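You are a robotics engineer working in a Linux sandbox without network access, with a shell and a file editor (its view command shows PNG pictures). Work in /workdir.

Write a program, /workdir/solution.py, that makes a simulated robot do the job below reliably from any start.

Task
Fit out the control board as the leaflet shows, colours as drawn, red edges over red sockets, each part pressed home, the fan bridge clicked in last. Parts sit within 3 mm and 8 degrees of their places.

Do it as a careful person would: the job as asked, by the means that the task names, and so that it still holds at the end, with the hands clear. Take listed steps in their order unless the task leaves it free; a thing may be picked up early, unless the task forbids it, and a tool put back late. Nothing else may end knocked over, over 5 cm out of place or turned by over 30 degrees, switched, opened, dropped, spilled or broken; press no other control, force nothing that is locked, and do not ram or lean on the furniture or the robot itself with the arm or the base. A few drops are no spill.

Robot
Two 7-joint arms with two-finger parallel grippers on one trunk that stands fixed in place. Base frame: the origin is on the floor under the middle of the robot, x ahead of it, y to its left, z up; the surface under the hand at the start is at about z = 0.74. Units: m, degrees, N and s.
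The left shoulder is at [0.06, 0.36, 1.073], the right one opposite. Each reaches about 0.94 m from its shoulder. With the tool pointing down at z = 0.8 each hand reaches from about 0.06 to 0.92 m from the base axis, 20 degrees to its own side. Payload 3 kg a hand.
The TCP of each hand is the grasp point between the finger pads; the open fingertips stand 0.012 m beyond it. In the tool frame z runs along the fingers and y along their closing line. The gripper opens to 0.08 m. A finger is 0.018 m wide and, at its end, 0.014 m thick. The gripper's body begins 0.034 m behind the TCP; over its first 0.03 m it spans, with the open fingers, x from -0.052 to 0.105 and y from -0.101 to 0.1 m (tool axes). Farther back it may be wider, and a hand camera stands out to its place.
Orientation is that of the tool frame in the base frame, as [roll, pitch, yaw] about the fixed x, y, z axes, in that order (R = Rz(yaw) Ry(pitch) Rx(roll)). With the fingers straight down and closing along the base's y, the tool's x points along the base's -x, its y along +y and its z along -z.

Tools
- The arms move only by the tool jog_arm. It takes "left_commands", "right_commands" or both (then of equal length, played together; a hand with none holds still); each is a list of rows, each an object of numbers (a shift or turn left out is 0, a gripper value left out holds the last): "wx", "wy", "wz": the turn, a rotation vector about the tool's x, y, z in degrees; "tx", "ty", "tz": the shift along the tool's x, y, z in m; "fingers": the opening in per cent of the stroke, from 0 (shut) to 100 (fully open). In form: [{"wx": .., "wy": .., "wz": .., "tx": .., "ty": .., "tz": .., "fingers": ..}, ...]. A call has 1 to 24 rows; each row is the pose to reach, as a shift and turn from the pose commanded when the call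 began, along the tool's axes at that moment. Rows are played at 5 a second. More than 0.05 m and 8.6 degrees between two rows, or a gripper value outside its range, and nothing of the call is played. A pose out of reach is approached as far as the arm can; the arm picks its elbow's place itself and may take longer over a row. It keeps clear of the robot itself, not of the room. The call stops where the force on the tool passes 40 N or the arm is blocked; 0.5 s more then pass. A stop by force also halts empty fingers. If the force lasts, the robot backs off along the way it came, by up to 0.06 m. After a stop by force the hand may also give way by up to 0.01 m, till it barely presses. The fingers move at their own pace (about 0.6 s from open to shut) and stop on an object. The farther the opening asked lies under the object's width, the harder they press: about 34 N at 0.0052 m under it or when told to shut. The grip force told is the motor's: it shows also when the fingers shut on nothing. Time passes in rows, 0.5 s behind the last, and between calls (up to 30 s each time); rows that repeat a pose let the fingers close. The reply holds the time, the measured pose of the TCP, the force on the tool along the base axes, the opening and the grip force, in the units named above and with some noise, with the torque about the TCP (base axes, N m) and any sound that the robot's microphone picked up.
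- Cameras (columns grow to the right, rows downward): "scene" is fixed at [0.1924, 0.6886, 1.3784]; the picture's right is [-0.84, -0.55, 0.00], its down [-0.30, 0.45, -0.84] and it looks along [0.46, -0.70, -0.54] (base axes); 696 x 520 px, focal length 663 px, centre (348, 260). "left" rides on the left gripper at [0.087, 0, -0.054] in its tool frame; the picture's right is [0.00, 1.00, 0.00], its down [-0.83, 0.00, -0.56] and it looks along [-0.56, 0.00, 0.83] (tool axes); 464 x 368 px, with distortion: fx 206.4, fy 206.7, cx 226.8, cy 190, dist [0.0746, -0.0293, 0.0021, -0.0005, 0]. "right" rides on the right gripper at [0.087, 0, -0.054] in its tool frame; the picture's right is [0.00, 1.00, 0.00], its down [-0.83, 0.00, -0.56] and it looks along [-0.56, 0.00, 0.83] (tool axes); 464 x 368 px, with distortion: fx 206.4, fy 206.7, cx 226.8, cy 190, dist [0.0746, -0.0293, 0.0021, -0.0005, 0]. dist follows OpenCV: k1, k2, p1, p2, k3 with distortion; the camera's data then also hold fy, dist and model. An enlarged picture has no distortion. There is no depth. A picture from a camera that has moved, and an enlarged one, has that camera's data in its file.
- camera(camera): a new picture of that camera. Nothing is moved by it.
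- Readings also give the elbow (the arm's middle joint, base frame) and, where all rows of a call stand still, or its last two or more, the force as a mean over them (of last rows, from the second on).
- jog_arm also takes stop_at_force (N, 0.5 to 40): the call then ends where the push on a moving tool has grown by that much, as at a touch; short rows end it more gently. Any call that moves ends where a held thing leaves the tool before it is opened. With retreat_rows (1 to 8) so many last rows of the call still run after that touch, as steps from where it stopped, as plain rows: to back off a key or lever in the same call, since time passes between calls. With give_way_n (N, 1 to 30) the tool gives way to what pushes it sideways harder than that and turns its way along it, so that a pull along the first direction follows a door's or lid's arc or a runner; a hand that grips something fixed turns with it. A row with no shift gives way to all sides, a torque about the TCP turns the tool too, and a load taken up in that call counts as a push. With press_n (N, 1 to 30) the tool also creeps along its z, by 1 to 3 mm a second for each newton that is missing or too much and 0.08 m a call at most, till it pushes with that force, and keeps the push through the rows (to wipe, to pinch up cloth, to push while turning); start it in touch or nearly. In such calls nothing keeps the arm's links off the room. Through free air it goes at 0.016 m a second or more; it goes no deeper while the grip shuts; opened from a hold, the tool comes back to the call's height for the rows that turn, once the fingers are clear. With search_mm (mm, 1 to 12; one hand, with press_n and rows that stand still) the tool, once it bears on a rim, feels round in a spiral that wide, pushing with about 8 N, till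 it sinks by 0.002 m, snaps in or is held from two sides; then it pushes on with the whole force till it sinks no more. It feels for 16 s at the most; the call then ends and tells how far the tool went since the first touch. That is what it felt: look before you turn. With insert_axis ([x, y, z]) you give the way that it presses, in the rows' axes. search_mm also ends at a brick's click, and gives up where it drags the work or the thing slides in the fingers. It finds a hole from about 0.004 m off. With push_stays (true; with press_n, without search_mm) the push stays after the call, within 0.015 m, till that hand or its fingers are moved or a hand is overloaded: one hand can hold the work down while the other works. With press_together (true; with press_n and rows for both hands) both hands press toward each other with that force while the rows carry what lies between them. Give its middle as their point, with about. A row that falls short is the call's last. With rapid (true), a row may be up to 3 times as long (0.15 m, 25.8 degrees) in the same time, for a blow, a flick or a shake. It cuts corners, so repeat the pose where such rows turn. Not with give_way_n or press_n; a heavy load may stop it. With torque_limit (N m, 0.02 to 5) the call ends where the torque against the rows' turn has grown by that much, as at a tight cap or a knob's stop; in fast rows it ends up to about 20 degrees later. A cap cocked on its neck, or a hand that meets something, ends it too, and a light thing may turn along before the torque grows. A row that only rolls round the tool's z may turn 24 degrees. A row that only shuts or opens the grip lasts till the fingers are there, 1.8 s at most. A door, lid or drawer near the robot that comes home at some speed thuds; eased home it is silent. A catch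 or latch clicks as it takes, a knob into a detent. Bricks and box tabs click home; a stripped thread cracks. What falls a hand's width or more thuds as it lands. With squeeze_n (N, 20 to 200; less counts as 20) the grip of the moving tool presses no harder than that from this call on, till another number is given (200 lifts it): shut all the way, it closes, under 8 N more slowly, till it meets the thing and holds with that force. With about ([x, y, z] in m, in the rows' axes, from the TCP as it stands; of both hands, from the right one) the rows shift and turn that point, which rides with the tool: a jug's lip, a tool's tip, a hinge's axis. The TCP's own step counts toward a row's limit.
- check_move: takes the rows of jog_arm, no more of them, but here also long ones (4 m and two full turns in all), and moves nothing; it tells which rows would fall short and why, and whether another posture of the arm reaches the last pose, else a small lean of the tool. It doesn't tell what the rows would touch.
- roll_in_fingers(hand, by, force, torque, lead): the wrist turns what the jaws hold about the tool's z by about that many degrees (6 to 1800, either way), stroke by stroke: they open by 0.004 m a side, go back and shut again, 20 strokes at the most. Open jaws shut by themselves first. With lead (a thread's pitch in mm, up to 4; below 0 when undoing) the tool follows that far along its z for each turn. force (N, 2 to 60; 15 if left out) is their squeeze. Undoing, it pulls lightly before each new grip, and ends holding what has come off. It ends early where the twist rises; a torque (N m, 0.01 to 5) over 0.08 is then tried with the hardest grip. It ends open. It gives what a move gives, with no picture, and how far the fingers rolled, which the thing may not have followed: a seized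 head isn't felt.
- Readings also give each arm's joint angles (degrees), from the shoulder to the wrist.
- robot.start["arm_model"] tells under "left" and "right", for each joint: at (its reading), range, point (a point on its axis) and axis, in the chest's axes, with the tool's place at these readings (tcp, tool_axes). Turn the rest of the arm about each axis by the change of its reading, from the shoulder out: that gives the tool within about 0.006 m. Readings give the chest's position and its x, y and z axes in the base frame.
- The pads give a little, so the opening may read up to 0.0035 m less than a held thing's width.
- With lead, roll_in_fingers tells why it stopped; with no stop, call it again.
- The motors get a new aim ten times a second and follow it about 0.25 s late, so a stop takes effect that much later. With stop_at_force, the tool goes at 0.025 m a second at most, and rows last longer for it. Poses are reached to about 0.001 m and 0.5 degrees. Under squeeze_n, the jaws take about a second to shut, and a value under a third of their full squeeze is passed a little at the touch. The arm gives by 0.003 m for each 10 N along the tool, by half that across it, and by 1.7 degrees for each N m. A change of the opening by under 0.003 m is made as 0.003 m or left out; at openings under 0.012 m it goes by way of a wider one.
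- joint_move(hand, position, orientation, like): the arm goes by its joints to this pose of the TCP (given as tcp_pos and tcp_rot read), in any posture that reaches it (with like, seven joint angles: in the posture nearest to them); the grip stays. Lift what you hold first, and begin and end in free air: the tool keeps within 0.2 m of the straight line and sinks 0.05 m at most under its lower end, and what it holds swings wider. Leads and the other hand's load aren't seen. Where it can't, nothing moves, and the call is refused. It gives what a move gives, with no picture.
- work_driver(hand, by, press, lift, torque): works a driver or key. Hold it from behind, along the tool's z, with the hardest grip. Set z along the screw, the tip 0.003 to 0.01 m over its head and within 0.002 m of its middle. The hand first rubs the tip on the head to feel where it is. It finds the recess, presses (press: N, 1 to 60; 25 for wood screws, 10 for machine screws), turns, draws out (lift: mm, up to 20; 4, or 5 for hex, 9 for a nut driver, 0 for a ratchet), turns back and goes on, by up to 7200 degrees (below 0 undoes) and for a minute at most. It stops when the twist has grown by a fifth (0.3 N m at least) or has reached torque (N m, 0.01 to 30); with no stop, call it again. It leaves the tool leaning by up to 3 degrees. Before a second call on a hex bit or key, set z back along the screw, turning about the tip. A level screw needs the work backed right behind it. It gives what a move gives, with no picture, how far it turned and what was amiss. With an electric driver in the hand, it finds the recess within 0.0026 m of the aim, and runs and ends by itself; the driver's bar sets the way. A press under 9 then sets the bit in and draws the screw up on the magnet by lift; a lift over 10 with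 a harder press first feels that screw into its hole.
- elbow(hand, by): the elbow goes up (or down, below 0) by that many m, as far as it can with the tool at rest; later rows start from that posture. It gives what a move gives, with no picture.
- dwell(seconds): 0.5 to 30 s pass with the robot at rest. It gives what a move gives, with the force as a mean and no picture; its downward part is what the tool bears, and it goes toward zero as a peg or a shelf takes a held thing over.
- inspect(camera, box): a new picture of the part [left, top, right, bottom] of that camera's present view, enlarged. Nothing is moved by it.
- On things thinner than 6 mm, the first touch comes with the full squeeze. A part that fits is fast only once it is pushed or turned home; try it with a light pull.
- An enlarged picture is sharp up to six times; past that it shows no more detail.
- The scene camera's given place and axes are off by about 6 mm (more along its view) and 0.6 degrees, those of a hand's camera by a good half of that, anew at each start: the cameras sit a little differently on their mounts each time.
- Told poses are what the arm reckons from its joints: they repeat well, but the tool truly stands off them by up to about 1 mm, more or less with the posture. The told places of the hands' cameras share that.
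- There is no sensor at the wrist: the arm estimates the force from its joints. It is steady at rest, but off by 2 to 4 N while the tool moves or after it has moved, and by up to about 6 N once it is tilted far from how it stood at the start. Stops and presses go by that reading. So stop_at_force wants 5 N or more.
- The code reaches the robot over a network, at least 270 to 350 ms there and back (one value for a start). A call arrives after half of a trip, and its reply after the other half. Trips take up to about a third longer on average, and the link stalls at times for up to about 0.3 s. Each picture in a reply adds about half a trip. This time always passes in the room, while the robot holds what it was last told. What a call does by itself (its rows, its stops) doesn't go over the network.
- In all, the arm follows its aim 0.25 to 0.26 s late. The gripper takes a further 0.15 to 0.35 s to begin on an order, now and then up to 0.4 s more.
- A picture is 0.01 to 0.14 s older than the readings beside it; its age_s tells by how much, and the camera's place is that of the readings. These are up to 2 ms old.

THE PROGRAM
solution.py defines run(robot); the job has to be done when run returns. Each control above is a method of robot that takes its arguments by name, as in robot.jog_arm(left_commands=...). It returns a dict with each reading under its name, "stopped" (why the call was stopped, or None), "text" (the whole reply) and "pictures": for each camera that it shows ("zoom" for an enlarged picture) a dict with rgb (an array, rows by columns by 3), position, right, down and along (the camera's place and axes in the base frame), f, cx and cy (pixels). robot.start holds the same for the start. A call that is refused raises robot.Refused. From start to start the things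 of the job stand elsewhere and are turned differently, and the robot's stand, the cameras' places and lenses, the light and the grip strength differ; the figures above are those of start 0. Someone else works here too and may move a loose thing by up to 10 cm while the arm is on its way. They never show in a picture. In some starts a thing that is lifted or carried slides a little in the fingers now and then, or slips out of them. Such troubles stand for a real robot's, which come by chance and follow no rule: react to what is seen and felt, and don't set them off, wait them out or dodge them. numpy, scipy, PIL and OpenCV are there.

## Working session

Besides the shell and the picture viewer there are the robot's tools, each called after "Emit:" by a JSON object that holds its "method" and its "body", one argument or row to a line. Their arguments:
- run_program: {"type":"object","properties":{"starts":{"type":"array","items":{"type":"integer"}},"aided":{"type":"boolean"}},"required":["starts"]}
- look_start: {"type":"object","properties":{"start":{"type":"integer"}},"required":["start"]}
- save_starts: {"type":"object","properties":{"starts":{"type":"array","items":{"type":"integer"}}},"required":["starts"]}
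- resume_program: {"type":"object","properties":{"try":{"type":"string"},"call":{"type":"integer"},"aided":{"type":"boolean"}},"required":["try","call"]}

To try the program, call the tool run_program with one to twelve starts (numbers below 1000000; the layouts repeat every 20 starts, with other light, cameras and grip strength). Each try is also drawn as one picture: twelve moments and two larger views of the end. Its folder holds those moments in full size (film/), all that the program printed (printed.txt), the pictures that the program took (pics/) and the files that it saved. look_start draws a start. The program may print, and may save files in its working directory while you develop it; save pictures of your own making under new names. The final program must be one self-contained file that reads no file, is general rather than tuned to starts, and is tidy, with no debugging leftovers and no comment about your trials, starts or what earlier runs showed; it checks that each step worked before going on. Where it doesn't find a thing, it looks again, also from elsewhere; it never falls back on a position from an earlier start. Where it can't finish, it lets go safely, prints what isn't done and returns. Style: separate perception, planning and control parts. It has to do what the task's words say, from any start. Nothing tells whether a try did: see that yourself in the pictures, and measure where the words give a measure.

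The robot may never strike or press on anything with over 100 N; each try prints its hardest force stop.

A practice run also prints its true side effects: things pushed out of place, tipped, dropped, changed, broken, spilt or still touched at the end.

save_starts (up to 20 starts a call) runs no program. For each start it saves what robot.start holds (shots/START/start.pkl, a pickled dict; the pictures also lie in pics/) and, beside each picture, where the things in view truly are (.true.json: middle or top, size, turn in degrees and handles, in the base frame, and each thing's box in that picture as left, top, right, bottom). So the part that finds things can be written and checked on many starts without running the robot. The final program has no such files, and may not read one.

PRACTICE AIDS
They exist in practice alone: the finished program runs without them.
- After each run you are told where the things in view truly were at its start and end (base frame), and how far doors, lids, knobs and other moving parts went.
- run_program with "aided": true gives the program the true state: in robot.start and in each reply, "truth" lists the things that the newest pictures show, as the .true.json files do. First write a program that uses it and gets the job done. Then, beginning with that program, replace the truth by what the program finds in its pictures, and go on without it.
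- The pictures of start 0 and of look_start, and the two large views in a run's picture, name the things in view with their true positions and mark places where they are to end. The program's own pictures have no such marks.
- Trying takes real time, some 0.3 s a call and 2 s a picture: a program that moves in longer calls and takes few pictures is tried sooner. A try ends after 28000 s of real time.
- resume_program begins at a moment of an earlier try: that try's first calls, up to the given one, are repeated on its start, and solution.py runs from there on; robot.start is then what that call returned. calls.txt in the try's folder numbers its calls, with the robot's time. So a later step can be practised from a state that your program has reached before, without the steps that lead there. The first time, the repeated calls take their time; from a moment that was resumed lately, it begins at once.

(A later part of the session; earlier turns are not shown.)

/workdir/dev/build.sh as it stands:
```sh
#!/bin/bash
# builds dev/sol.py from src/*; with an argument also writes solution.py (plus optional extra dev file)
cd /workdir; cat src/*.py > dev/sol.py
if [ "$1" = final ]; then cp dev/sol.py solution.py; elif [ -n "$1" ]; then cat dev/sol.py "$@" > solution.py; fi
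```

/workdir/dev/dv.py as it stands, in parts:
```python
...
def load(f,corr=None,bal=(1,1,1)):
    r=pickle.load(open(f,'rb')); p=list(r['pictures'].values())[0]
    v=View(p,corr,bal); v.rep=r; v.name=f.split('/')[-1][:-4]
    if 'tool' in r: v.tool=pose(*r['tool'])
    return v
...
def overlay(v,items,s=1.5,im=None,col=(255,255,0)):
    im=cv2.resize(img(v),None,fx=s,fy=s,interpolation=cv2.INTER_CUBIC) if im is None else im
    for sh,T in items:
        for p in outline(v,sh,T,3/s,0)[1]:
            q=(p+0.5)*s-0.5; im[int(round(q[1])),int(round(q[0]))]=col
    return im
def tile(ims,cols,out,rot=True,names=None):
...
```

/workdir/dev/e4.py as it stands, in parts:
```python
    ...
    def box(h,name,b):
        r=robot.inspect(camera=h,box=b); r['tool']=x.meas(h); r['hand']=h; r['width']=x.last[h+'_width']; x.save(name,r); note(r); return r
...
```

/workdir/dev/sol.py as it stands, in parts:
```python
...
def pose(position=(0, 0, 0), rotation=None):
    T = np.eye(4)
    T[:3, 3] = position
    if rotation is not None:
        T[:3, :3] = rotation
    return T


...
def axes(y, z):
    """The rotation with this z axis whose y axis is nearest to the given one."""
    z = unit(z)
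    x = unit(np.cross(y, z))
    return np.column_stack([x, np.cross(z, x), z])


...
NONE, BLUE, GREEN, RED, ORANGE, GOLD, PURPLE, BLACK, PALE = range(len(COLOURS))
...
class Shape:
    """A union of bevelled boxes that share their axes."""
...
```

```bash
cd /workdir && cat dev/m_pad.py dev/m_board.py dev/m_board2.py dev/e4.py; ls data/0 | head -100; ls runs; ls runs/003_start0 | tr '\n' ' '
```

```text
from metro import *
MOUNT=pose([0.087,0,-0.0536],axes([-0.8275,0,-0.5615],[-0.5615,0,0.8275]))
cal=pickle.load(open('calib0.pkl','rb'))
P=dict(x0=-8.7,x1=8.7,z0=-5.6,z1=10.5,y0=1.2,y1=9.5)
def pads(P,w):
    g=type('o',(),P); w=w*500
    return Shape([box((g.x0,g.x1),(k*(w+g.y0),k*(w+g.y1)),(g.z0,g.z1),BLACK) for k in (-1,1)])
sets=[]
for (s,h),(C,F) in sorted(cal.items(),reverse=True):
    vs=[load(f'../data/{s}/{h}_own{n}.pkl') for n in (100,50,15)]
    for v in vs:
        v.told=MOUNT.copy(); v.camera=MOUNT@C

    sets.append([vs,C,C.copy()])
def matches(P,vs,C,reach):
    out=[]
    for v in vs:
        v.camera=MOUNT@C; sh=pads(P,v.rep['width']); m=match_edges(v,sh,np.eye(4),reach)
        yy=np.abs(m.points[:,1])-v.rep['width']/2
        a,b=sh.edges()[:2]; run=np.abs(unit(b-a))[m.source[:,0].astype(int)]
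        m.weights=m.weights*(((run[:,1]>0.9)&(yy>2.2*MM)&(yy<8*MM))|((run[:,2]>0.9)&(yy>8*MM)&(m.points[:,2]>-3*MM)&(m.points[:,2]<8*MM)))
        out.append(m)
    return out
keys=list(P)
for it in range(5):
    for S in sets:
        vs,C0,C=S
        for reach in ([20,12,8,5,3] if it<2 else [4,3]):
            ms=matches(P,vs,C,reach)
            def err(x):
                for v in vs: v.camera=MOUNT@C@twist(x)
                return np.concatenate([m.errors(v,np.eye(4)) for m,v in zip(ms,vs)])
            def prior(x):
                D=MOUNT@C@twist(x)@inverse(MOUNT@C0); return np.r_[D[:3,3]/0.003,Rotation.from_matrix(D[:3,:3]).as_rotvec()/[0.003,0.0001,0.003]]
            C=C@twist(descend(err,6,np.concatenate([m.weights for m in ms]),max(1,reach/2.5),prior))
        S[2]=C
    D=[MOUNT@S[2]@inverse(MOUNT@S[1]) for S in sets]
    d=np.array([np.r_[a[:3,3]*1000,Rotation.from_matrix(a[:3,:3]).as_rotvec(degrees=True)] for a in D])
    med=np.median(d,0); print('med',med,'sd',1.48*np.median(abs(d-med),0))
    # dims
    MS=[matches(P,S[0],S[2],3) for S in sets]
    def err(x):
        Q={k:P[k]+x[i]*1000 for i,k in enumerate(keys)}; out=[]
        for S,ms in zip(sets,MS):
            for v,m in zip(S[0],ms):
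                a,b=pads(Q,v.rep['width']).edges()[:2]; i=m.source[:,0].astype(int)
                out.append(((v.pixels(a[i]+(b[i]-a[i])*m.source[:,1:])-m.found)*m.normals).sum(1))
        return np.concatenate(out)
    W=np.concatenate([m.weights for ms in MS for m in ms]); x=descend(err,6,W,1,lambda x:np.r_[x/0.0002,(x[0]-x[1])/1e-6])
    P={k:P[k]+x[i]*1000 for i,k in enumerate(keys)}
    for k in ('x0','x1'): P[k]-=med[0]
    for k in ('z0','z1'): P[k]-=med[2]
    show(P); print(np.median(abs(err(x)[W>0.2])))

for S,ms in list(zip(sets,MS))[:8]:
    o=[]
    for v,m in zip(S[0],ms):
        e=m.errors(v,np.eye(4)); ok=m.weights>0.15; p=m.points
        o+=[np.median(e[ok&k]) if (ok&k).any() else np.nan for k in (p[:,0]<0,(p[:,0]>0)&(p[:,2]>9*MM),(p[:,0]>0)&(p[:,2]<9*MM))]
    print(np.array(o))
pickle.dump({k:S[2] for k,S in zip(sorted(cal,reverse=True),sets)},open('calib1.pkl','wb'))

tile([overlay(v,[(pads(P,v.rep['width']),np.eye(4))],1.1) for S in sets[2:4] for v in S[0]],3,'a')
from metro import *
P=dict(zp=18,W=200,D=140,BW=224,BD=164,zb=8,dx0=-49.5,dx1=-16.5,dx2=16.5,dx3=49.5,dy=42,dg=12.7,sw=6,sl=24,sh=7,bx=80,by=42,bw=15,bl=26,bh=8,
 rx=-62,ry=0,rg=12,rw=6,rl=16,rh=7,ax=40,ay=-2,ag=20,ux=81,uy=-29,uw=17,ul=9,uh=10,p0=-77,p1=-39,py=-49,pw=19,pl=11,ph=8,wy=-42.5,wh=14,wt=2,ww=19,f0=4,f1=42,fy=-48.5,fw=20,fl=6,fh=7,slot=2,fslot=2)
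def build(P):
    g=type('o',(),P); z=g.zp; B=[box(g.W,g.D,(z-1.6,z),GREEN),box(g.BW,g.BD,(0,g.zb),NONE)]
    def s(x,y,w,l,h,c): B.append(box(about(x,w),about(y,l),(z,z+h),c))
    for x in (g.dx0,g.dx1,g.dx2,g.dx3):
        s(x-g.dg/2,g.dy,g.sw,g.sl,g.sh,RED); s(x+g.dg/2,g.dy,g.sw,g.sl,g.sh,BLACK)
    s(g.ax-g.ag/2,g.ay,g.sw,g.sl,g.sh,RED); s(g.ax+g.ag/2,g.ay,g.sw,g.sl,g.sh,BLACK)
    for k in (-1,1): s(k*g.bx,g.by,g.bw,g.bl,g.bh,BLACK); s(g.rx+k*g.rg/2,g.ry,g.rw,g.rl,g.rh,BLACK)
    B.append(box(about(g.ux,g.uw),about(g.uy,g.ul),(z+g.uh-0.01,z+g.uh),PALE))
    for x in (g.p0,g.p1): s(x,g.py,g.pw,g.pl,g.ph,NONE+0); B[-1][7]=8; s(x,g.wy,g.ww,g.wt,g.wh,8)
    s(g.f0,g.fy,g.fw,g.fl,g.fh,RED); s(g.f1,g.fy,g.fw,g.fl,g.fh,GOLD)
    return Shape(B)
if __name__=='__main__':
    vs=[load(f) for f in sorted(glob.glob('../runs/007_start4/bd*.pkl'))]+[load(f'../data/4/right_board{i}.pkl') for i in range(3)]
    for v in vs:
        g=v.colours[...,GREEN]; val=cv2.GaussianBlur(v.rgb,(0,0),1); 
        v.colours[...,PALE]=np.maximum(v.colours[...,PALE],g*ramp(val[...,1]/(val[...,2]+1e-3),1.55,1.85))
    T=pose([0.478+0.005,-0.05+0.002,0.74],turn('z',-90)); C={'right':twist(np.r_[1.97*MM,-0.86*MM,17.18*MM,np.radians([0.08,-0.16,-0.31])])}
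    free=[k for k in P if k not in ('zp','slot','fslot')]
    w=[0]*len(vs)
    P,F,C=metro(build,P,[],vs,[T],w,C,[12,8],dof=[0,1,5])
    P,F,C=metro(build,P,free,vs,F,w,C,[12,8,8,6,4,4,3,3,2],dof=[0,1,5]); show(P); showT(F[0]); showT(C['right'])
    P,F,C=metro(build,P,free,vs,F,w,C,[3,2,2,2],dof=[0,1,5],perview=0.5); show(P); showT(F[0]); showT(C['right'])
    pickle.dump((P,F,C),open('board_fit.pkl','wb'))
    tile([overlay(vs[i],[(build(P),F[0])],1.2) for i in (0,1,2,3,14,17)],3,'a')
from metro import *
import m_board
P=pickle.load(open('board_fit.pkl','rb'))[0]
P.update(p0=-76,p1=-38,pw=18.6,wh=13,wt=2,wy=-42.6,BW=230,BD=160,zb=8,W=200,D=140)
build=m_board.build; sh=build(P)
def pale(v):
    g=v.colours[...,GREEN]; val=cv2.GaussianBlur(v.rgb,(0,0),1)
    v.colours[...,PALE]=np.maximum(v.colours[...,PALE],g*ramp(val[...,1]/(val[...,2]+1e-3),1.55,1.85))
out={}
for s in range(20):
    c=np.array(open(f'../data/{s}/printed.txt').read().split('[')[1].split(']')[0].split(),float)
    T0=pose([c[0]+0.008,c[1],0.74],turn('z',-90)); Ts={}
    for h in HANDS:
        vs=[load(f'../data/{s}/{h}_{n}.pkl') for n in ('board0','board1','board2','leaf')]
        for v in vs: pale(v)
        Fs=[fit_shape([v],sh,T0,[40,40,30,20,12,8,5,3,2]) for v in vs]
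        def res(x):
            T=T0@twist([x[6],x[7],0,0,0,x[8]])
            return np.concatenate([(apply(v.told@twist(x[:6])@inverse(v.told)@F,sh.corners[:8])-apply(T,sh.corners[:8])).ravel() for v,F in zip(vs,Fs)])*1000
        r=least_squares(res,np.zeros(9),x_scale=0.001); x=r.x
        T=T0@twist([x[6],x[7],0,0,0,x[8]]); C={h:twist(x[:6])}
        _,F,C=metro(build,P,[],vs,[T],[0]*4,C,[5,3,2],dof=[0,1,2,5],verbose=False,fscale=False)
        e=np.concatenate([match_edges(v,sh,F[0],3).errors(v,F[0]) for v in vs])
        print(s,h[0],'rms %.2f'%r.fun.std(),'corr',C[h][:3,3]*1000,Rotation.from_matrix(C[h][:3,:3]).as_rotvec(degrees=True),'board',F[0][:3,3]*1000,'%.2f'%np.degrees(np.arctan2(F[0][1,0],F[0][0,0])),'%.2f'%np.median(abs(e)),'sup %.2f'%edge_support(vs,sh,F[0]))
        out[s,h]=(C[h],F[0])
pickle.dump(out,open('calib0.pkl','wb'))
def green_centre(pic):
    im=pic['rgb'].astype(float); m=((im[...,1]>1.5*im[...,0])&(im[...,1]>1.15*im[...,2])).astype(np.uint8)
    m=cv2.morphologyEx(m,cv2.MORPH_CLOSE,np.ones((5,5)))
    n,l,st,c=cv2.connectedComponentsWithStats(m); k=1+np.argmax(st[1:,4])
    K=np.array([[pic['f'],0,pic['cx']],[0,pic['fy'],pic['cy']],[0,0,1]])
    q=cv2.undistortPoints(c[k].reshape(1,1,2),K,pic['dist']).ravel()
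    d=q[0]*pic['right']+q[1]*pic['down']+pic['along']
    return pic['position']+d*(0.752-pic['position'][2])/d[2]
def run(robot):
    x=X(robot); T={}
    def note(r):
        for t in r.get('truth',[]): T[(t['name'],tuple(t['centre']))]=t
    def cam(h,name):
        r=robot.camera(camera=h); r['tool']=x.meas(h); r['hand']=h; r['width']=x.last[h+'_width']; x.save(name,r); note(r); return r
    def box(h,name,b):
        r=robot.inspect(camera=h,box=b); r['tool']=x.meas(h); r['hand']=h; r['width']=x.last[h+'_width']; x.save(name,r); note(r); return r
    note(robot.start)
    x.move('left',[0.40,0.35,1.03],DOWN)
    x.move('right',[0.42,-0.10,1.03],DOWN)
    c=green_centre(cam('right','first')['pictures']['right']); print('board',c)
    for h in ('right','left'):
        s=1 if h=='left' else -1
        x.move(h,[c[0]-0.06,c[1]+s*0.02,0.98],DOWN)
        cam(h,h+'_mid'); box(h,h+'_leaf',[60,150,400,368])
        for i,(a,t) in enumerate([(0,12),(-70,0),(70,0)]):
            R=Rz(a)@Ry(t)@DOWN
            x.look(h,c,0.23,R); x.zoom(h,c,0.25,f'{h}_board{i}')
        for j,dx in enumerate((0.03,-0.13)):
            x.move(h,[c[0]+dx,c[1]+s*0.26,0.98],Ry(10)@DOWN)
            cam(h,f'{h}_side{j}'); box(h,f'{h}_side{j}a',[0,0,260,250]); box(h,f'{h}_side{j}b',[204,0,464,250])
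        x.move(h,[0.45,s*0.40,1.03],Ry(10)@DOWN)
        for f in (100,50,15):
            x.grip(h,f,4); x.zoom(h,x.meas(h)[0],0.12 if f>60 else 0.08 if f>30 else 0.05,f'{h}_own{f}')
        x.grip(h,100,1)
        x.move(h,[0.40,s*0.38,1.03],DOWN)
    pickle.dump(T,open('truth.pkl','wb'))
    k=0
    for h in ('left','right'):
        s=1 if h=='left' else -1
        for t in list(T.values()):
            p=np.array(t['centre'])
            if t['name'] in ('leaflet','parts holder') or t['name'].startswith('folded') or (p[1]>c[1])!=(h=='left'): continue
            for j,a in enumerate((-35,35)):
                R=Rz(a)@DOWN
                x.look(h,p,0.17 if t['name']!='fan bridge' else 0.22,R)
                r=x.zoom(h,p,0.06 if t['name']!='fan bridge' else 0.24); r['thing']=t; x.save(f'p{k:02d}_{j}',r)
            k+=1
        x.move(h,x.cmd[h][0]+[0,0,0.08],DOWN); x.move(h,[0.40,s*0.38,1.03],DOWN)
calls.txt
film
film.png
first.pkl
first_right.png
left_board0.pkl
left_board0_zoom.png
left_board1.pkl
left_board1_zoom.png
left_board2.pkl
left_board2_zoom.png
left_leaf.pkl
left_leaf_zoom.png
left_mid.pkl
left_mid_left.png
left_own100.pkl
left_own100_zoom.png
left_own15.pkl
left_own15_zoom.png
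left_own50.pkl
left_own50_zoom.png
left_side0.pkl
left_side0_left.png
left_side0a.pkl
left_side0a_zoom.png
left_side0b.pkl
left_side0b_zoom.png
left_side1.pkl
left_side1_left.png
left_side1a.pkl
left_side1a_zoom.png
left_side1b.pkl
left_side1b_zoom.png
p00_0.pkl
p00_0_zoom.png
p00_1.pkl
p00_1_zoom.png
p01_0.pkl
p01_0_zoom.png
p01_1.pkl
p01_1_zoom.png
p02_0.pkl
p02_0_zoom.png
p02_1.pkl
p02_1_zoom.png
p03_0.pkl
p03_0_zoom.png
p03_1.pkl
p03_1_zoom.png
p04_0.pkl
p04_0_zoom.png
p04_1.pkl
p04_1_zoom.png
p05_0.pkl
p05_0_zoom.png
p05_1.pkl
p05_1_zoom.png
p06_0.pkl
p06_0_zoom.png
p06_1.pkl
p06_1_zoom.png
p07_0.pkl
p07_0_zoom.png
p07_1.pkl
p07_1_zoom.png
p08_0.pkl
p08_0_zoom.png
p08_1.pkl
p08_1_zoom.png
p09_0.pkl
p09_0_zoom.png
p09_1.pkl
p09_1_zoom.png
p10_0.pkl
p10_0_zoom.png
p10_1.pkl
p10_1_zoom.png
p11_0.pkl
p11_0_zoom.png
p11_1.pkl
p11_1_zoom.png
pics
printed.txt
right_board0.pkl
right_board0_zoom.png
right_board1.pkl
right_board1_zoom.png
right_board2.pkl
right_board2_zoom.png
right_leaf.pkl
right_leaf_zoom.png
right_mid.pkl
right_mid_right.png
right_own100.pkl
right_own100_zoom.png
right_own15.pkl
right_own15_zoom.png
right_own50.pkl
right_own50_zoom.png
right_side0.pkl
002_start0
003_start0
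004_start0
005_start1
006_start0
006_start10
006_start2
006_start3
006_start4
006_start5
006_start6
006_start7
006_start8
006_start9
007_start4
008_start11
008_start12
008_start13
008_start14
008_start15
008_start16
008_start17
008_start18
008_start19
bridge_-60.pkl bridge_-60_zoom.png bridge_0.pkl bridge_0_zoom.png bridge_30.pkl bridge_30_zoom.png bridge_60.pkl bridge_60_zoom.png calls.txt drv_-140.pkl drv_-140_zoom.png drv_-5.pkl drv_-50.pkl drv_-50_zoom.png drv_-5_zoom.png drv_-95.pkl drv_-95_zoom.png drv_40.pkl drv_40_zoom.png drv_85.pkl drv_85_zoom.png film film.png fuse_4.pkl fuse_45.pkl fuse_45_zoom.png fuse_4_zoom.png fuse_94.pkl fuse_94_zoom.png pics plug_-122.pkl plug_-122_zoom.png plug_-167.pkl plug_-167_zoom.png plug_-32.pkl plug_-32_zoom.png plug_-77.pkl plug_-77_zoom.png plug_13.pkl plug_13_zoom.png plug_85.pkl plug_85_zoom.png printed.txt radio_-22.pkl radio_-22_zoom.png radio_-67.pkl radio_-67_zoom.png radio_113.pkl radio_113_zoom.png radio_23.pkl radio_23_zoom.png radio_68.pkl radio_68_zoom.png relay_-41.pkl relay_-41_zoom.png relay_-90.pkl relay_-90_zoom.png relay_10.pkl relay_10_zoom.png relay_49.pkl relay_49_zoom.png solution.py stick_4.pkl stick_45.pkl stick_45_zoom.png stick_4_zoom.png stick_94.pkl stick_94_zoom.png 
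```

View /workdir/start0/pics/000_scene.png

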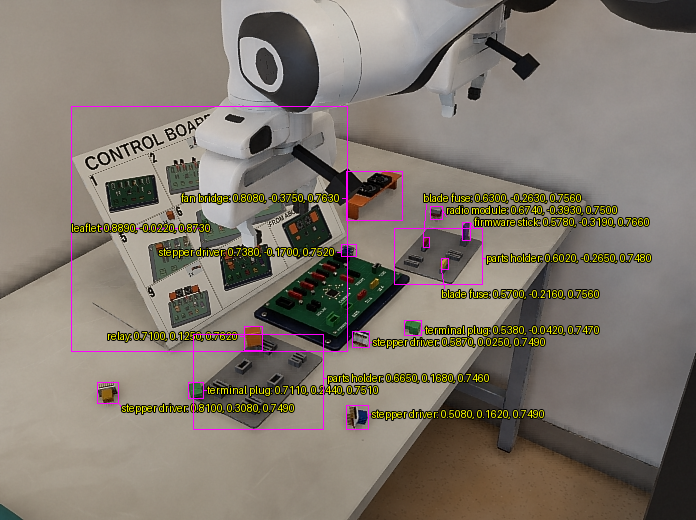

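```bash
cd /workdir && python dev/tile.py v/a.png 3 1.0 rot runs/003_start0/drv_*_zoom.png && python dev/tile.py v/b.png 3 1.0 rot runs/003_start0/plug_*_zoom.png; cat dev/tile.py; python - <<'E'
import pickle
T=pickle.load(open('/workdir/data/0/truth.pkl','rb'))
for t in T.values(): print(t)
E
```

```text
import sys,cv2,numpy as np
# tile.py out cols scale [rot] files...
out,cols,sc=sys.argv[1],int(sys.argv[2]),float(sys.argv[3]); fs=sys.argv[4:]
rot=False
if fs[0]=='rot': rot=True; fs=fs[1:]
ims=[cv2.imread(f) for f in fs]
if rot: ims=[i[::-1,::-1] for i in ims]
ims=[cv2.resize(i,None,fx=sc,fy=sc,interpolation=cv2.INTER_CUBIC if sc>=1 else cv2.INTER_AREA) for i in ims]
h=max(i.shape[0] for i in ims); w=max(i.shape[1] for i in ims)
W=np.zeros((h*((len(ims)+cols-1)//cols),w*cols,3),np.uint8)
for k,i in enumerate(ims):
    i=i.copy(); cv2.putText(i,fs[k].split('/')[-1][:-4],(3,12),0,0.4,(255,255,0),1)
    W[k//cols*h:k//cols*h+i.shape[0],k%cols*w:k%cols*w+i.shape[1]]=i
cv2.imwrite(out,W)
{'name': 'stepper driver', 'centre': [0.81, 0.308, 0.749], 'size': [0.019, 0.023, 0.024], 'yaw': 140.0, 'tilt': 106, 'foot_top_z': [0.736, 0.761]}
{'name': 'terminal plug', 'centre': [0.711, 0.244, 0.751], 'size': [0.016, 0.014, 0.022], 'yaw': 55.0, 'tilt': 90, 'foot_top_z': [0.744, 0.758]}
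{'name': 'relay', 'centre': [0.71, 0.125, 0.762], 'size': [0.022, 0.016, 0.032], 'yaw': -131.0, 'tilt': 0, 'foot_top_z': [0.746, 0.778]}
{'name': 'stepper driver', 'centre': [0.508, 0.162, 0.749], 'size': [0.019, 0.023, 0.024], 'yaw': -142.0, 'tilt': 106, 'foot_top_z': [0.736, 0.761]}
{'name': 'terminal plug', 'centre': [0.538, -0.042, 0.747], 'size': [0.016, 0.014, 0.022], 'yaw': -77.0, 'tilt': 90, 'foot_top_z': [0.74, 0.754]}
{'name': 'stepper driver', 'centre': [0.587, 0.025, 0.749], 'size': [0.019, 0.023, 0.024], 'yaw': -85.0, 'tilt': 106, 'foot_top_z': [0.736, 0.761]}
{'name': 'blade fuse', 'centre': [0.57, -0.216, 0.756], 'size': [0.019, 0.005, 0.019], 'yaw': -86.0, 'tilt': 0, 'foot_top_z': [0.746, 0.765]}
{'name': 'stepper driver', 'centre': [0.738, -0.17, 0.752], 'size': [0.019, 0.023, 0.024], 'yaw': -94.0, 'tilt': 59, 'foot_top_z': [0.738, 0.766]}
{'name': 'firmware stick', 'centre': [0.578, -0.319, 0.766], 'size': [0.017, 0.008, 0.041], 'yaw': -86.0, 'tilt': 0, 'foot_top_z': [0.746, 0.787]}
{'name': 'radio module', 'centre': [0.674, -0.393, 0.75], 'size': [0.026, 0.023, 0.02], 'yaw': -67.0, 'tilt': 0, 'foot_top_z': [0.74, 0.759]}
{'name': 'blade fuse', 'centre': [0.63, -0.263, 0.756], 'size': [0.019, 0.005, 0.019], 'yaw': -86.0, 'tilt': 0, 'foot_top_z': [0.746, 0.765]}
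{'name': 'fan bridge', 'centre': [0.808, -0.375, 0.763], 'size': [0.168, 0.042, 0.046], 'yaw': -89.0, 'tilt': 0, 'foot_top_z': [0.74, 0.786]}
{'name': 'parts holder', 'centre': [0.665, 0.168, 0.746], 'size': [0.16, 0.11, 0.013], 'yaw': -88.0, 'tilt': 0, 'foot_top_z': [0.74, 0.753]}
{'name': 'parts holder', 'centre': [0.602, -0.265, 0.748], 'size': [0.16, 0.11, 0.017], 'yaw': -86.0, 'tilt': 0, 'foot_top_z': [0.74, 0.757]}
{'name': 'leaflet', 'centre': [0.889, -0.022, 0.873], 'size': [0.42, 0.193, 0.265], 'yaw': -95.0, 'tilt': 0, 'foot_top_z': [0.74, 1.005]}
```

View /workdir/v/a.png

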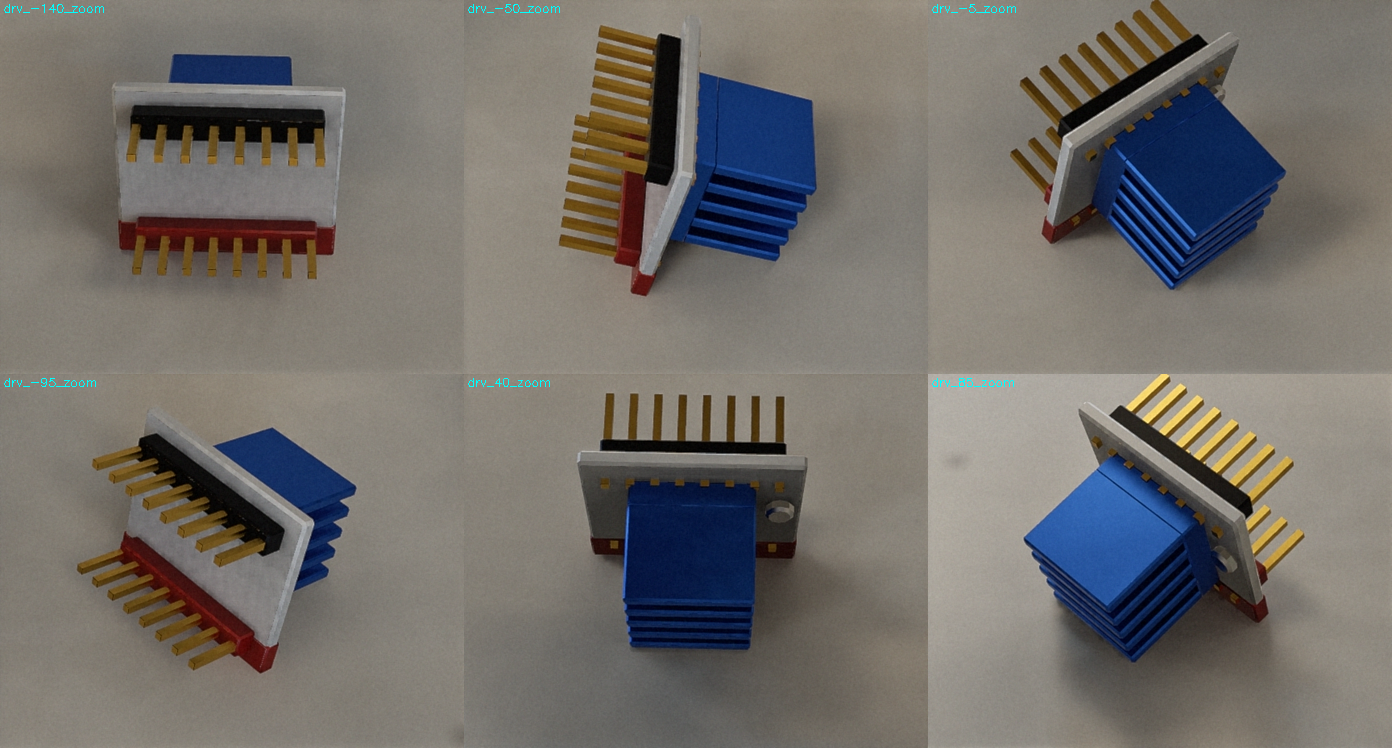

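View /workdir/v/b.png

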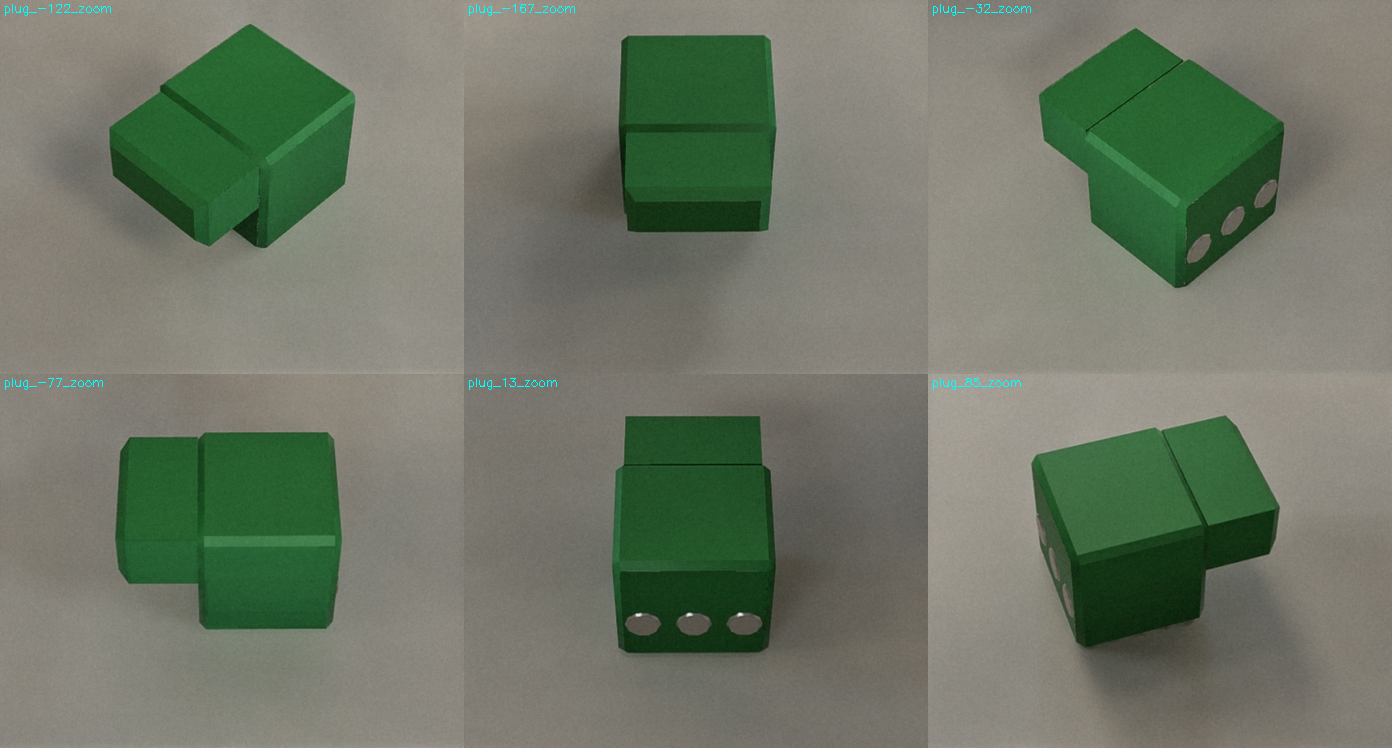

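```bash
cd /workdir && python dev/tile.py v/a.png 5 0.62 rot runs/003_start0/relay_*_zoom.png runs/003_start0/radio_*_zoom.png runs/003_start0/fuse*_zoom.png runs/003_start0/stick*_zoom.png && python dev/tile.py v/b.png 4 0.8 rot runs/007_start4/br*_zoom.png runs/003_start0/bridge_0_zoom.png; ls runs/007_start4 | tr '\n' ' '; cat shots/0/pics/*scene*.true.json | head -c 1500
```

```text
bd00.pkl bd00_zoom.png bd01.pkl bd01_zoom.png bd02.pkl bd02_zoom.png bd03.pkl bd03_zoom.png bd04.pkl bd04_zoom.png bd05.pkl bd05_zoom.png bd06.pkl bd06_zoom.png bd07.pkl bd07_zoom.png bd08.pkl bd08_zoom.png bd09.pkl bd09_zoom.png bd10.pkl bd10_zoom.png bd11.pkl bd11_zoom.png bd12.pkl bd12_zoom.png bd13.pkl bd13_zoom.png bd14.pkl bd14_zoom.png bd15.pkl bd15_zoom.png br0.pkl br0_zoom.png br1.pkl br1_zoom.png br2.pkl br2_zoom.png br3.pkl br3_zoom.png br4.pkl br4_zoom.png br5.pkl br5_zoom.png br6.pkl br6_zoom.png calls.txt film film.png hl0.pkl hl0_zoom.png hl1.pkl hl1_zoom.png hl2.pkl hl2_zoom.png hr0.pkl hr0_zoom.png hr1.pkl hr1_zoom.png hr2.pkl hr2_zoom.png lf0.pkl lf0_zoom.png lf1.pkl lf1_zoom.png lf2.pkl lf2_zoom.png pics printed.txt solution.py {"time_s": 0.0, "things": [{"name": "stepper driver", "centre": [0.81, 0.308, 0.749], "size": [0.019, 0.023, 0.024], "yaw": 140.0, "tilt": 106, "foot_top_z": [0.736, 0.761], "box": [97, 382, 118, 403]}, {"name": "terminal plug", "centre": [0.711, 0.244, 0.751], "size": [0.016, 0.014, 0.022], "yaw": 55.0, "tilt": 90, "foot_top_z": [0.744, 0.758], "box": [188, 382, 203, 398]}, {"name": "relay", "centre": [0.71, 0.125, 0.762], "size": [0.022, 0.016, 0.032], "yaw": -131.0, "tilt": 0, "foot_top_z": [0.746, 0.778], "box": [244, 326, 262, 350]}, {"name": "stepper driver", "centre": [0.508, 0.162, 0.749], "size": [0.019, 0.023, 0.024], "yaw": -142.0, "tilt":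 106, "foot_top_z": [0.736, 0.761], "box": [346, 405, 368, 429]}, {"name": "terminal plug", "centre": [0.538, -0.042, 0.747], "size": [0.016, 0.014, 0.022], "yaw": -77.0, "tilt": 90, "foot_top_z": [0.74, 0.754], "box": [404, 320, 421, 335]}, {"name": "stepper driver", "centre": [0.587, 0.025, 0.749], "size": [0.019, 0.023, 0.024], "yaw": -85.0, "tilt": 106, "foot_top_z": [0.736, 0.761], "box": [352, 331, 369, 347]}, {"name": "blade fuse", "centre": [0.57, -0.216, 0.756], "size": [0.019, 0.005, 0.019], "yaw": -86.0, "tilt": 0, "foot_top_z": [0.746, 0.765], "box": [441, 258, 448, 269]}, {"name": "stepper driver", "centre": [0.738, -0.17, 0.752], "size": [0.019, 0.023, 0.024], "yaw": -94.0, "tilt": 59, "foot_top_z": [0.738, 0.766], "box": [341, 244, 356, 256]}, {"name": "firmware stick", "centre": [0.578, -0.319, 0.766], "size": [0.0
```

View /workdir/v/a.png

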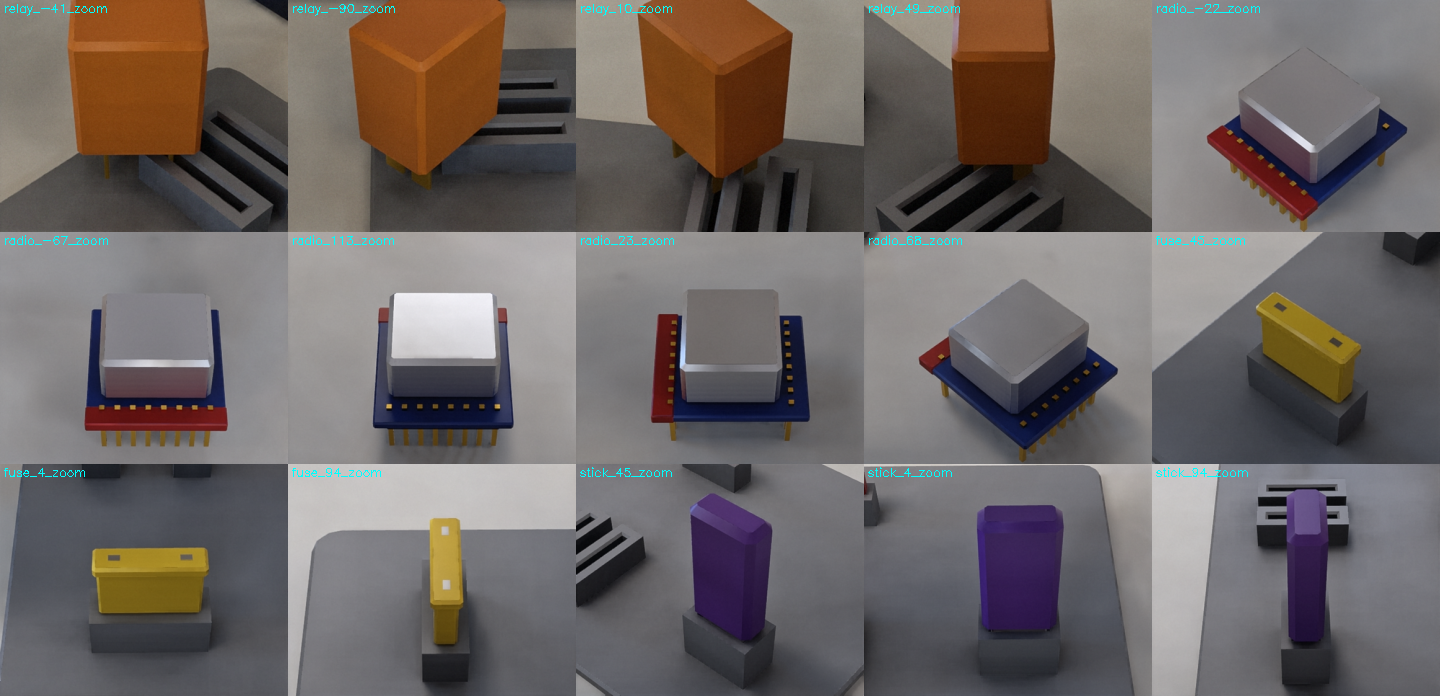

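View /workdir/v/b.png

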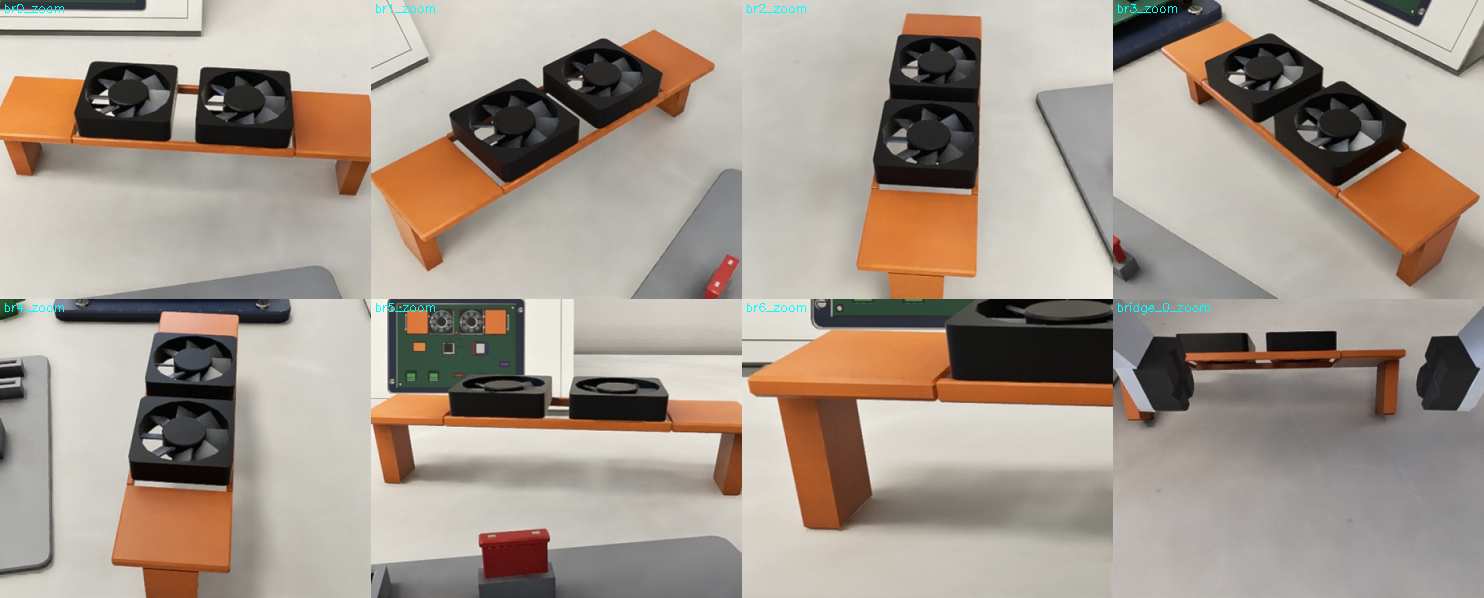

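```bash
cd /workdir/dev && ./build.sh && cat > t1.py <<'E'
from metro import *
MOUNT=pose([0.087,0,-0.0536],axes([-0.8275,0,-0.5615],[-0.5615,0,0.8275]))
cal=pickle.load(open('calib0.pkl','rb'))
P=dict(x0=-8.7,x1=8.7,z0=-5.0,z1=10.5,y0=1.2,y1=9.5)
def pads(P,w):
    g=type('o',(),P); w=w*500
    return Shape([box((g.x0,g.x1),(k*(w+g.y0),k*(w+g.y1)),(g.z0,g.z1),BLACK) for k in (-1,1)])
ims=[]
for s,h in [(19,'left'),(18,'right'),(17,'left')]:
    C=cal[s,h][0]
    for n in (50,15):
        v=load(f'../data/{s}/{h}_own{n}.pkl'); v.camera=MOUNT@C
        v.rgb=v.rgb**0.5
        ims.append(overlay(v,[(pads(P,v.rep['width']),np.eye(4))],1.3))
tile(ims,2,'a')
E
python t1.py
```

```text
(no output)
```

View /workdir/v/a.png

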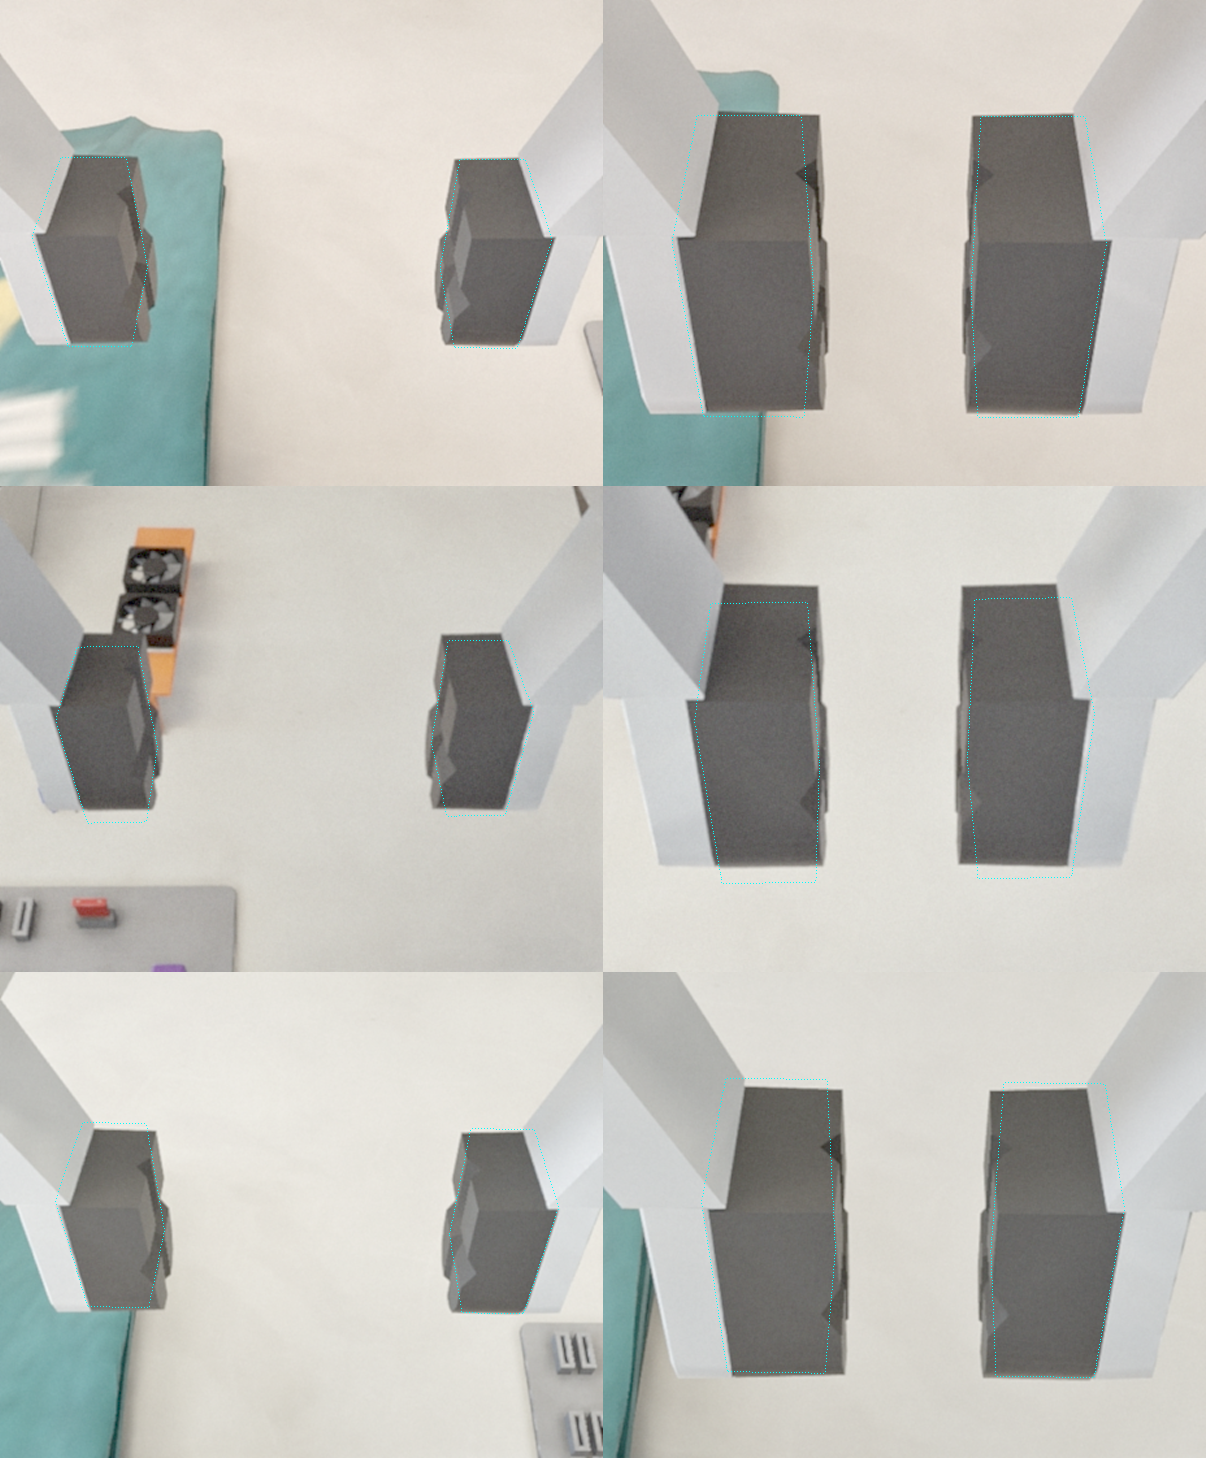

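```bash
cd /workdir/dev && sed -i 's/z0=-5.6,z1=10.5/z0=-5.0,z1=10.0/; s/x=descend(err,6,W,1,/x=descend(err,6,W,2.5,/; s/MS=\[matches(P,S\[0\],S\[2\],3)/MS=[matches(P,S[0],S[2],5)/' m_pad.py && time python m_pad.py
```

```text
med [-0.05  0.01  0.12  0.04  0.   -0.1 ] sd [0.27 0.34 0.85 0.11 0.   0.23]
x0=-8.63, x1=8.77, z0=-5.17, z1=10.05, y0=1.20, y1=9.47
0.4484876499802686
med [ 0.01  0.01  0.    0.06  0.   -0.09] sd [0.29 0.34 0.89 0.13 0.   0.24]
x0=-8.63, x1=8.77, z0=-5.19, z1=10.05, y0=1.20, y1=9.47
0.2671918447630012
med [ 0.01  0.01 -0.    0.07 -0.   -0.09] sd [0.29 0.34 0.89 0.14 0.   0.24]
x0=-8.63, x1=8.77, z0=-5.19, z1=10.05, y0=1.20, y1=9.46
0.24093109239914107
med [ 0.    0.01 -0.    0.07 -0.   -0.09] sd [0.29 0.34 0.89 0.14 0.   0.24]
x0=-8.62, x1=8.78, z0=-5.20, z1=10.05, y0=1.20, y1=9.46
0.24145534015771508
med [ 0.    0.01 -0.    0.07 -0.   -0.09] sd [0.29 0.34 0.89 0.14 0.   0.24]
x0=-8.62, x1=8.78, z0=-5.20, z1=10.05, y0=1.20, y1=9.46
0.2420004565610511
[ 0.07  0.22 -0.02  0.21  0.48  0.06  0.23  0.24 -0.27]
[ 0.14  0.86  0.01  0.18  0.41  0.11  0.09  0.   -0.28]
[ 0.    0.73 -0.41  0.27  0.44  0.15 -0.18 -0.23 -0.12]
[ 0.    0.35 -0.13  0.02  0.31  0.13  0.05  0.   -0.11]
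[-0.03  0.62 -0.48  0.12  0.45 -0.51 -0.1   0.04  0.1 ]
[ 0.11  0.58 -0.36  0.23  0.3  -0.33  0.03 -0.09  0.14]
[ 0.02  0.21  0.1  -0.03 -0.09 -0.4  -0.26 -0.81  0.42]
[ 0.01  0.16 -0.77  0.05  0.39 -0.08 -0.2  -0.36  0.52]
real	0m12.362s
user	0m10.644s
sys	0m1.746s
```

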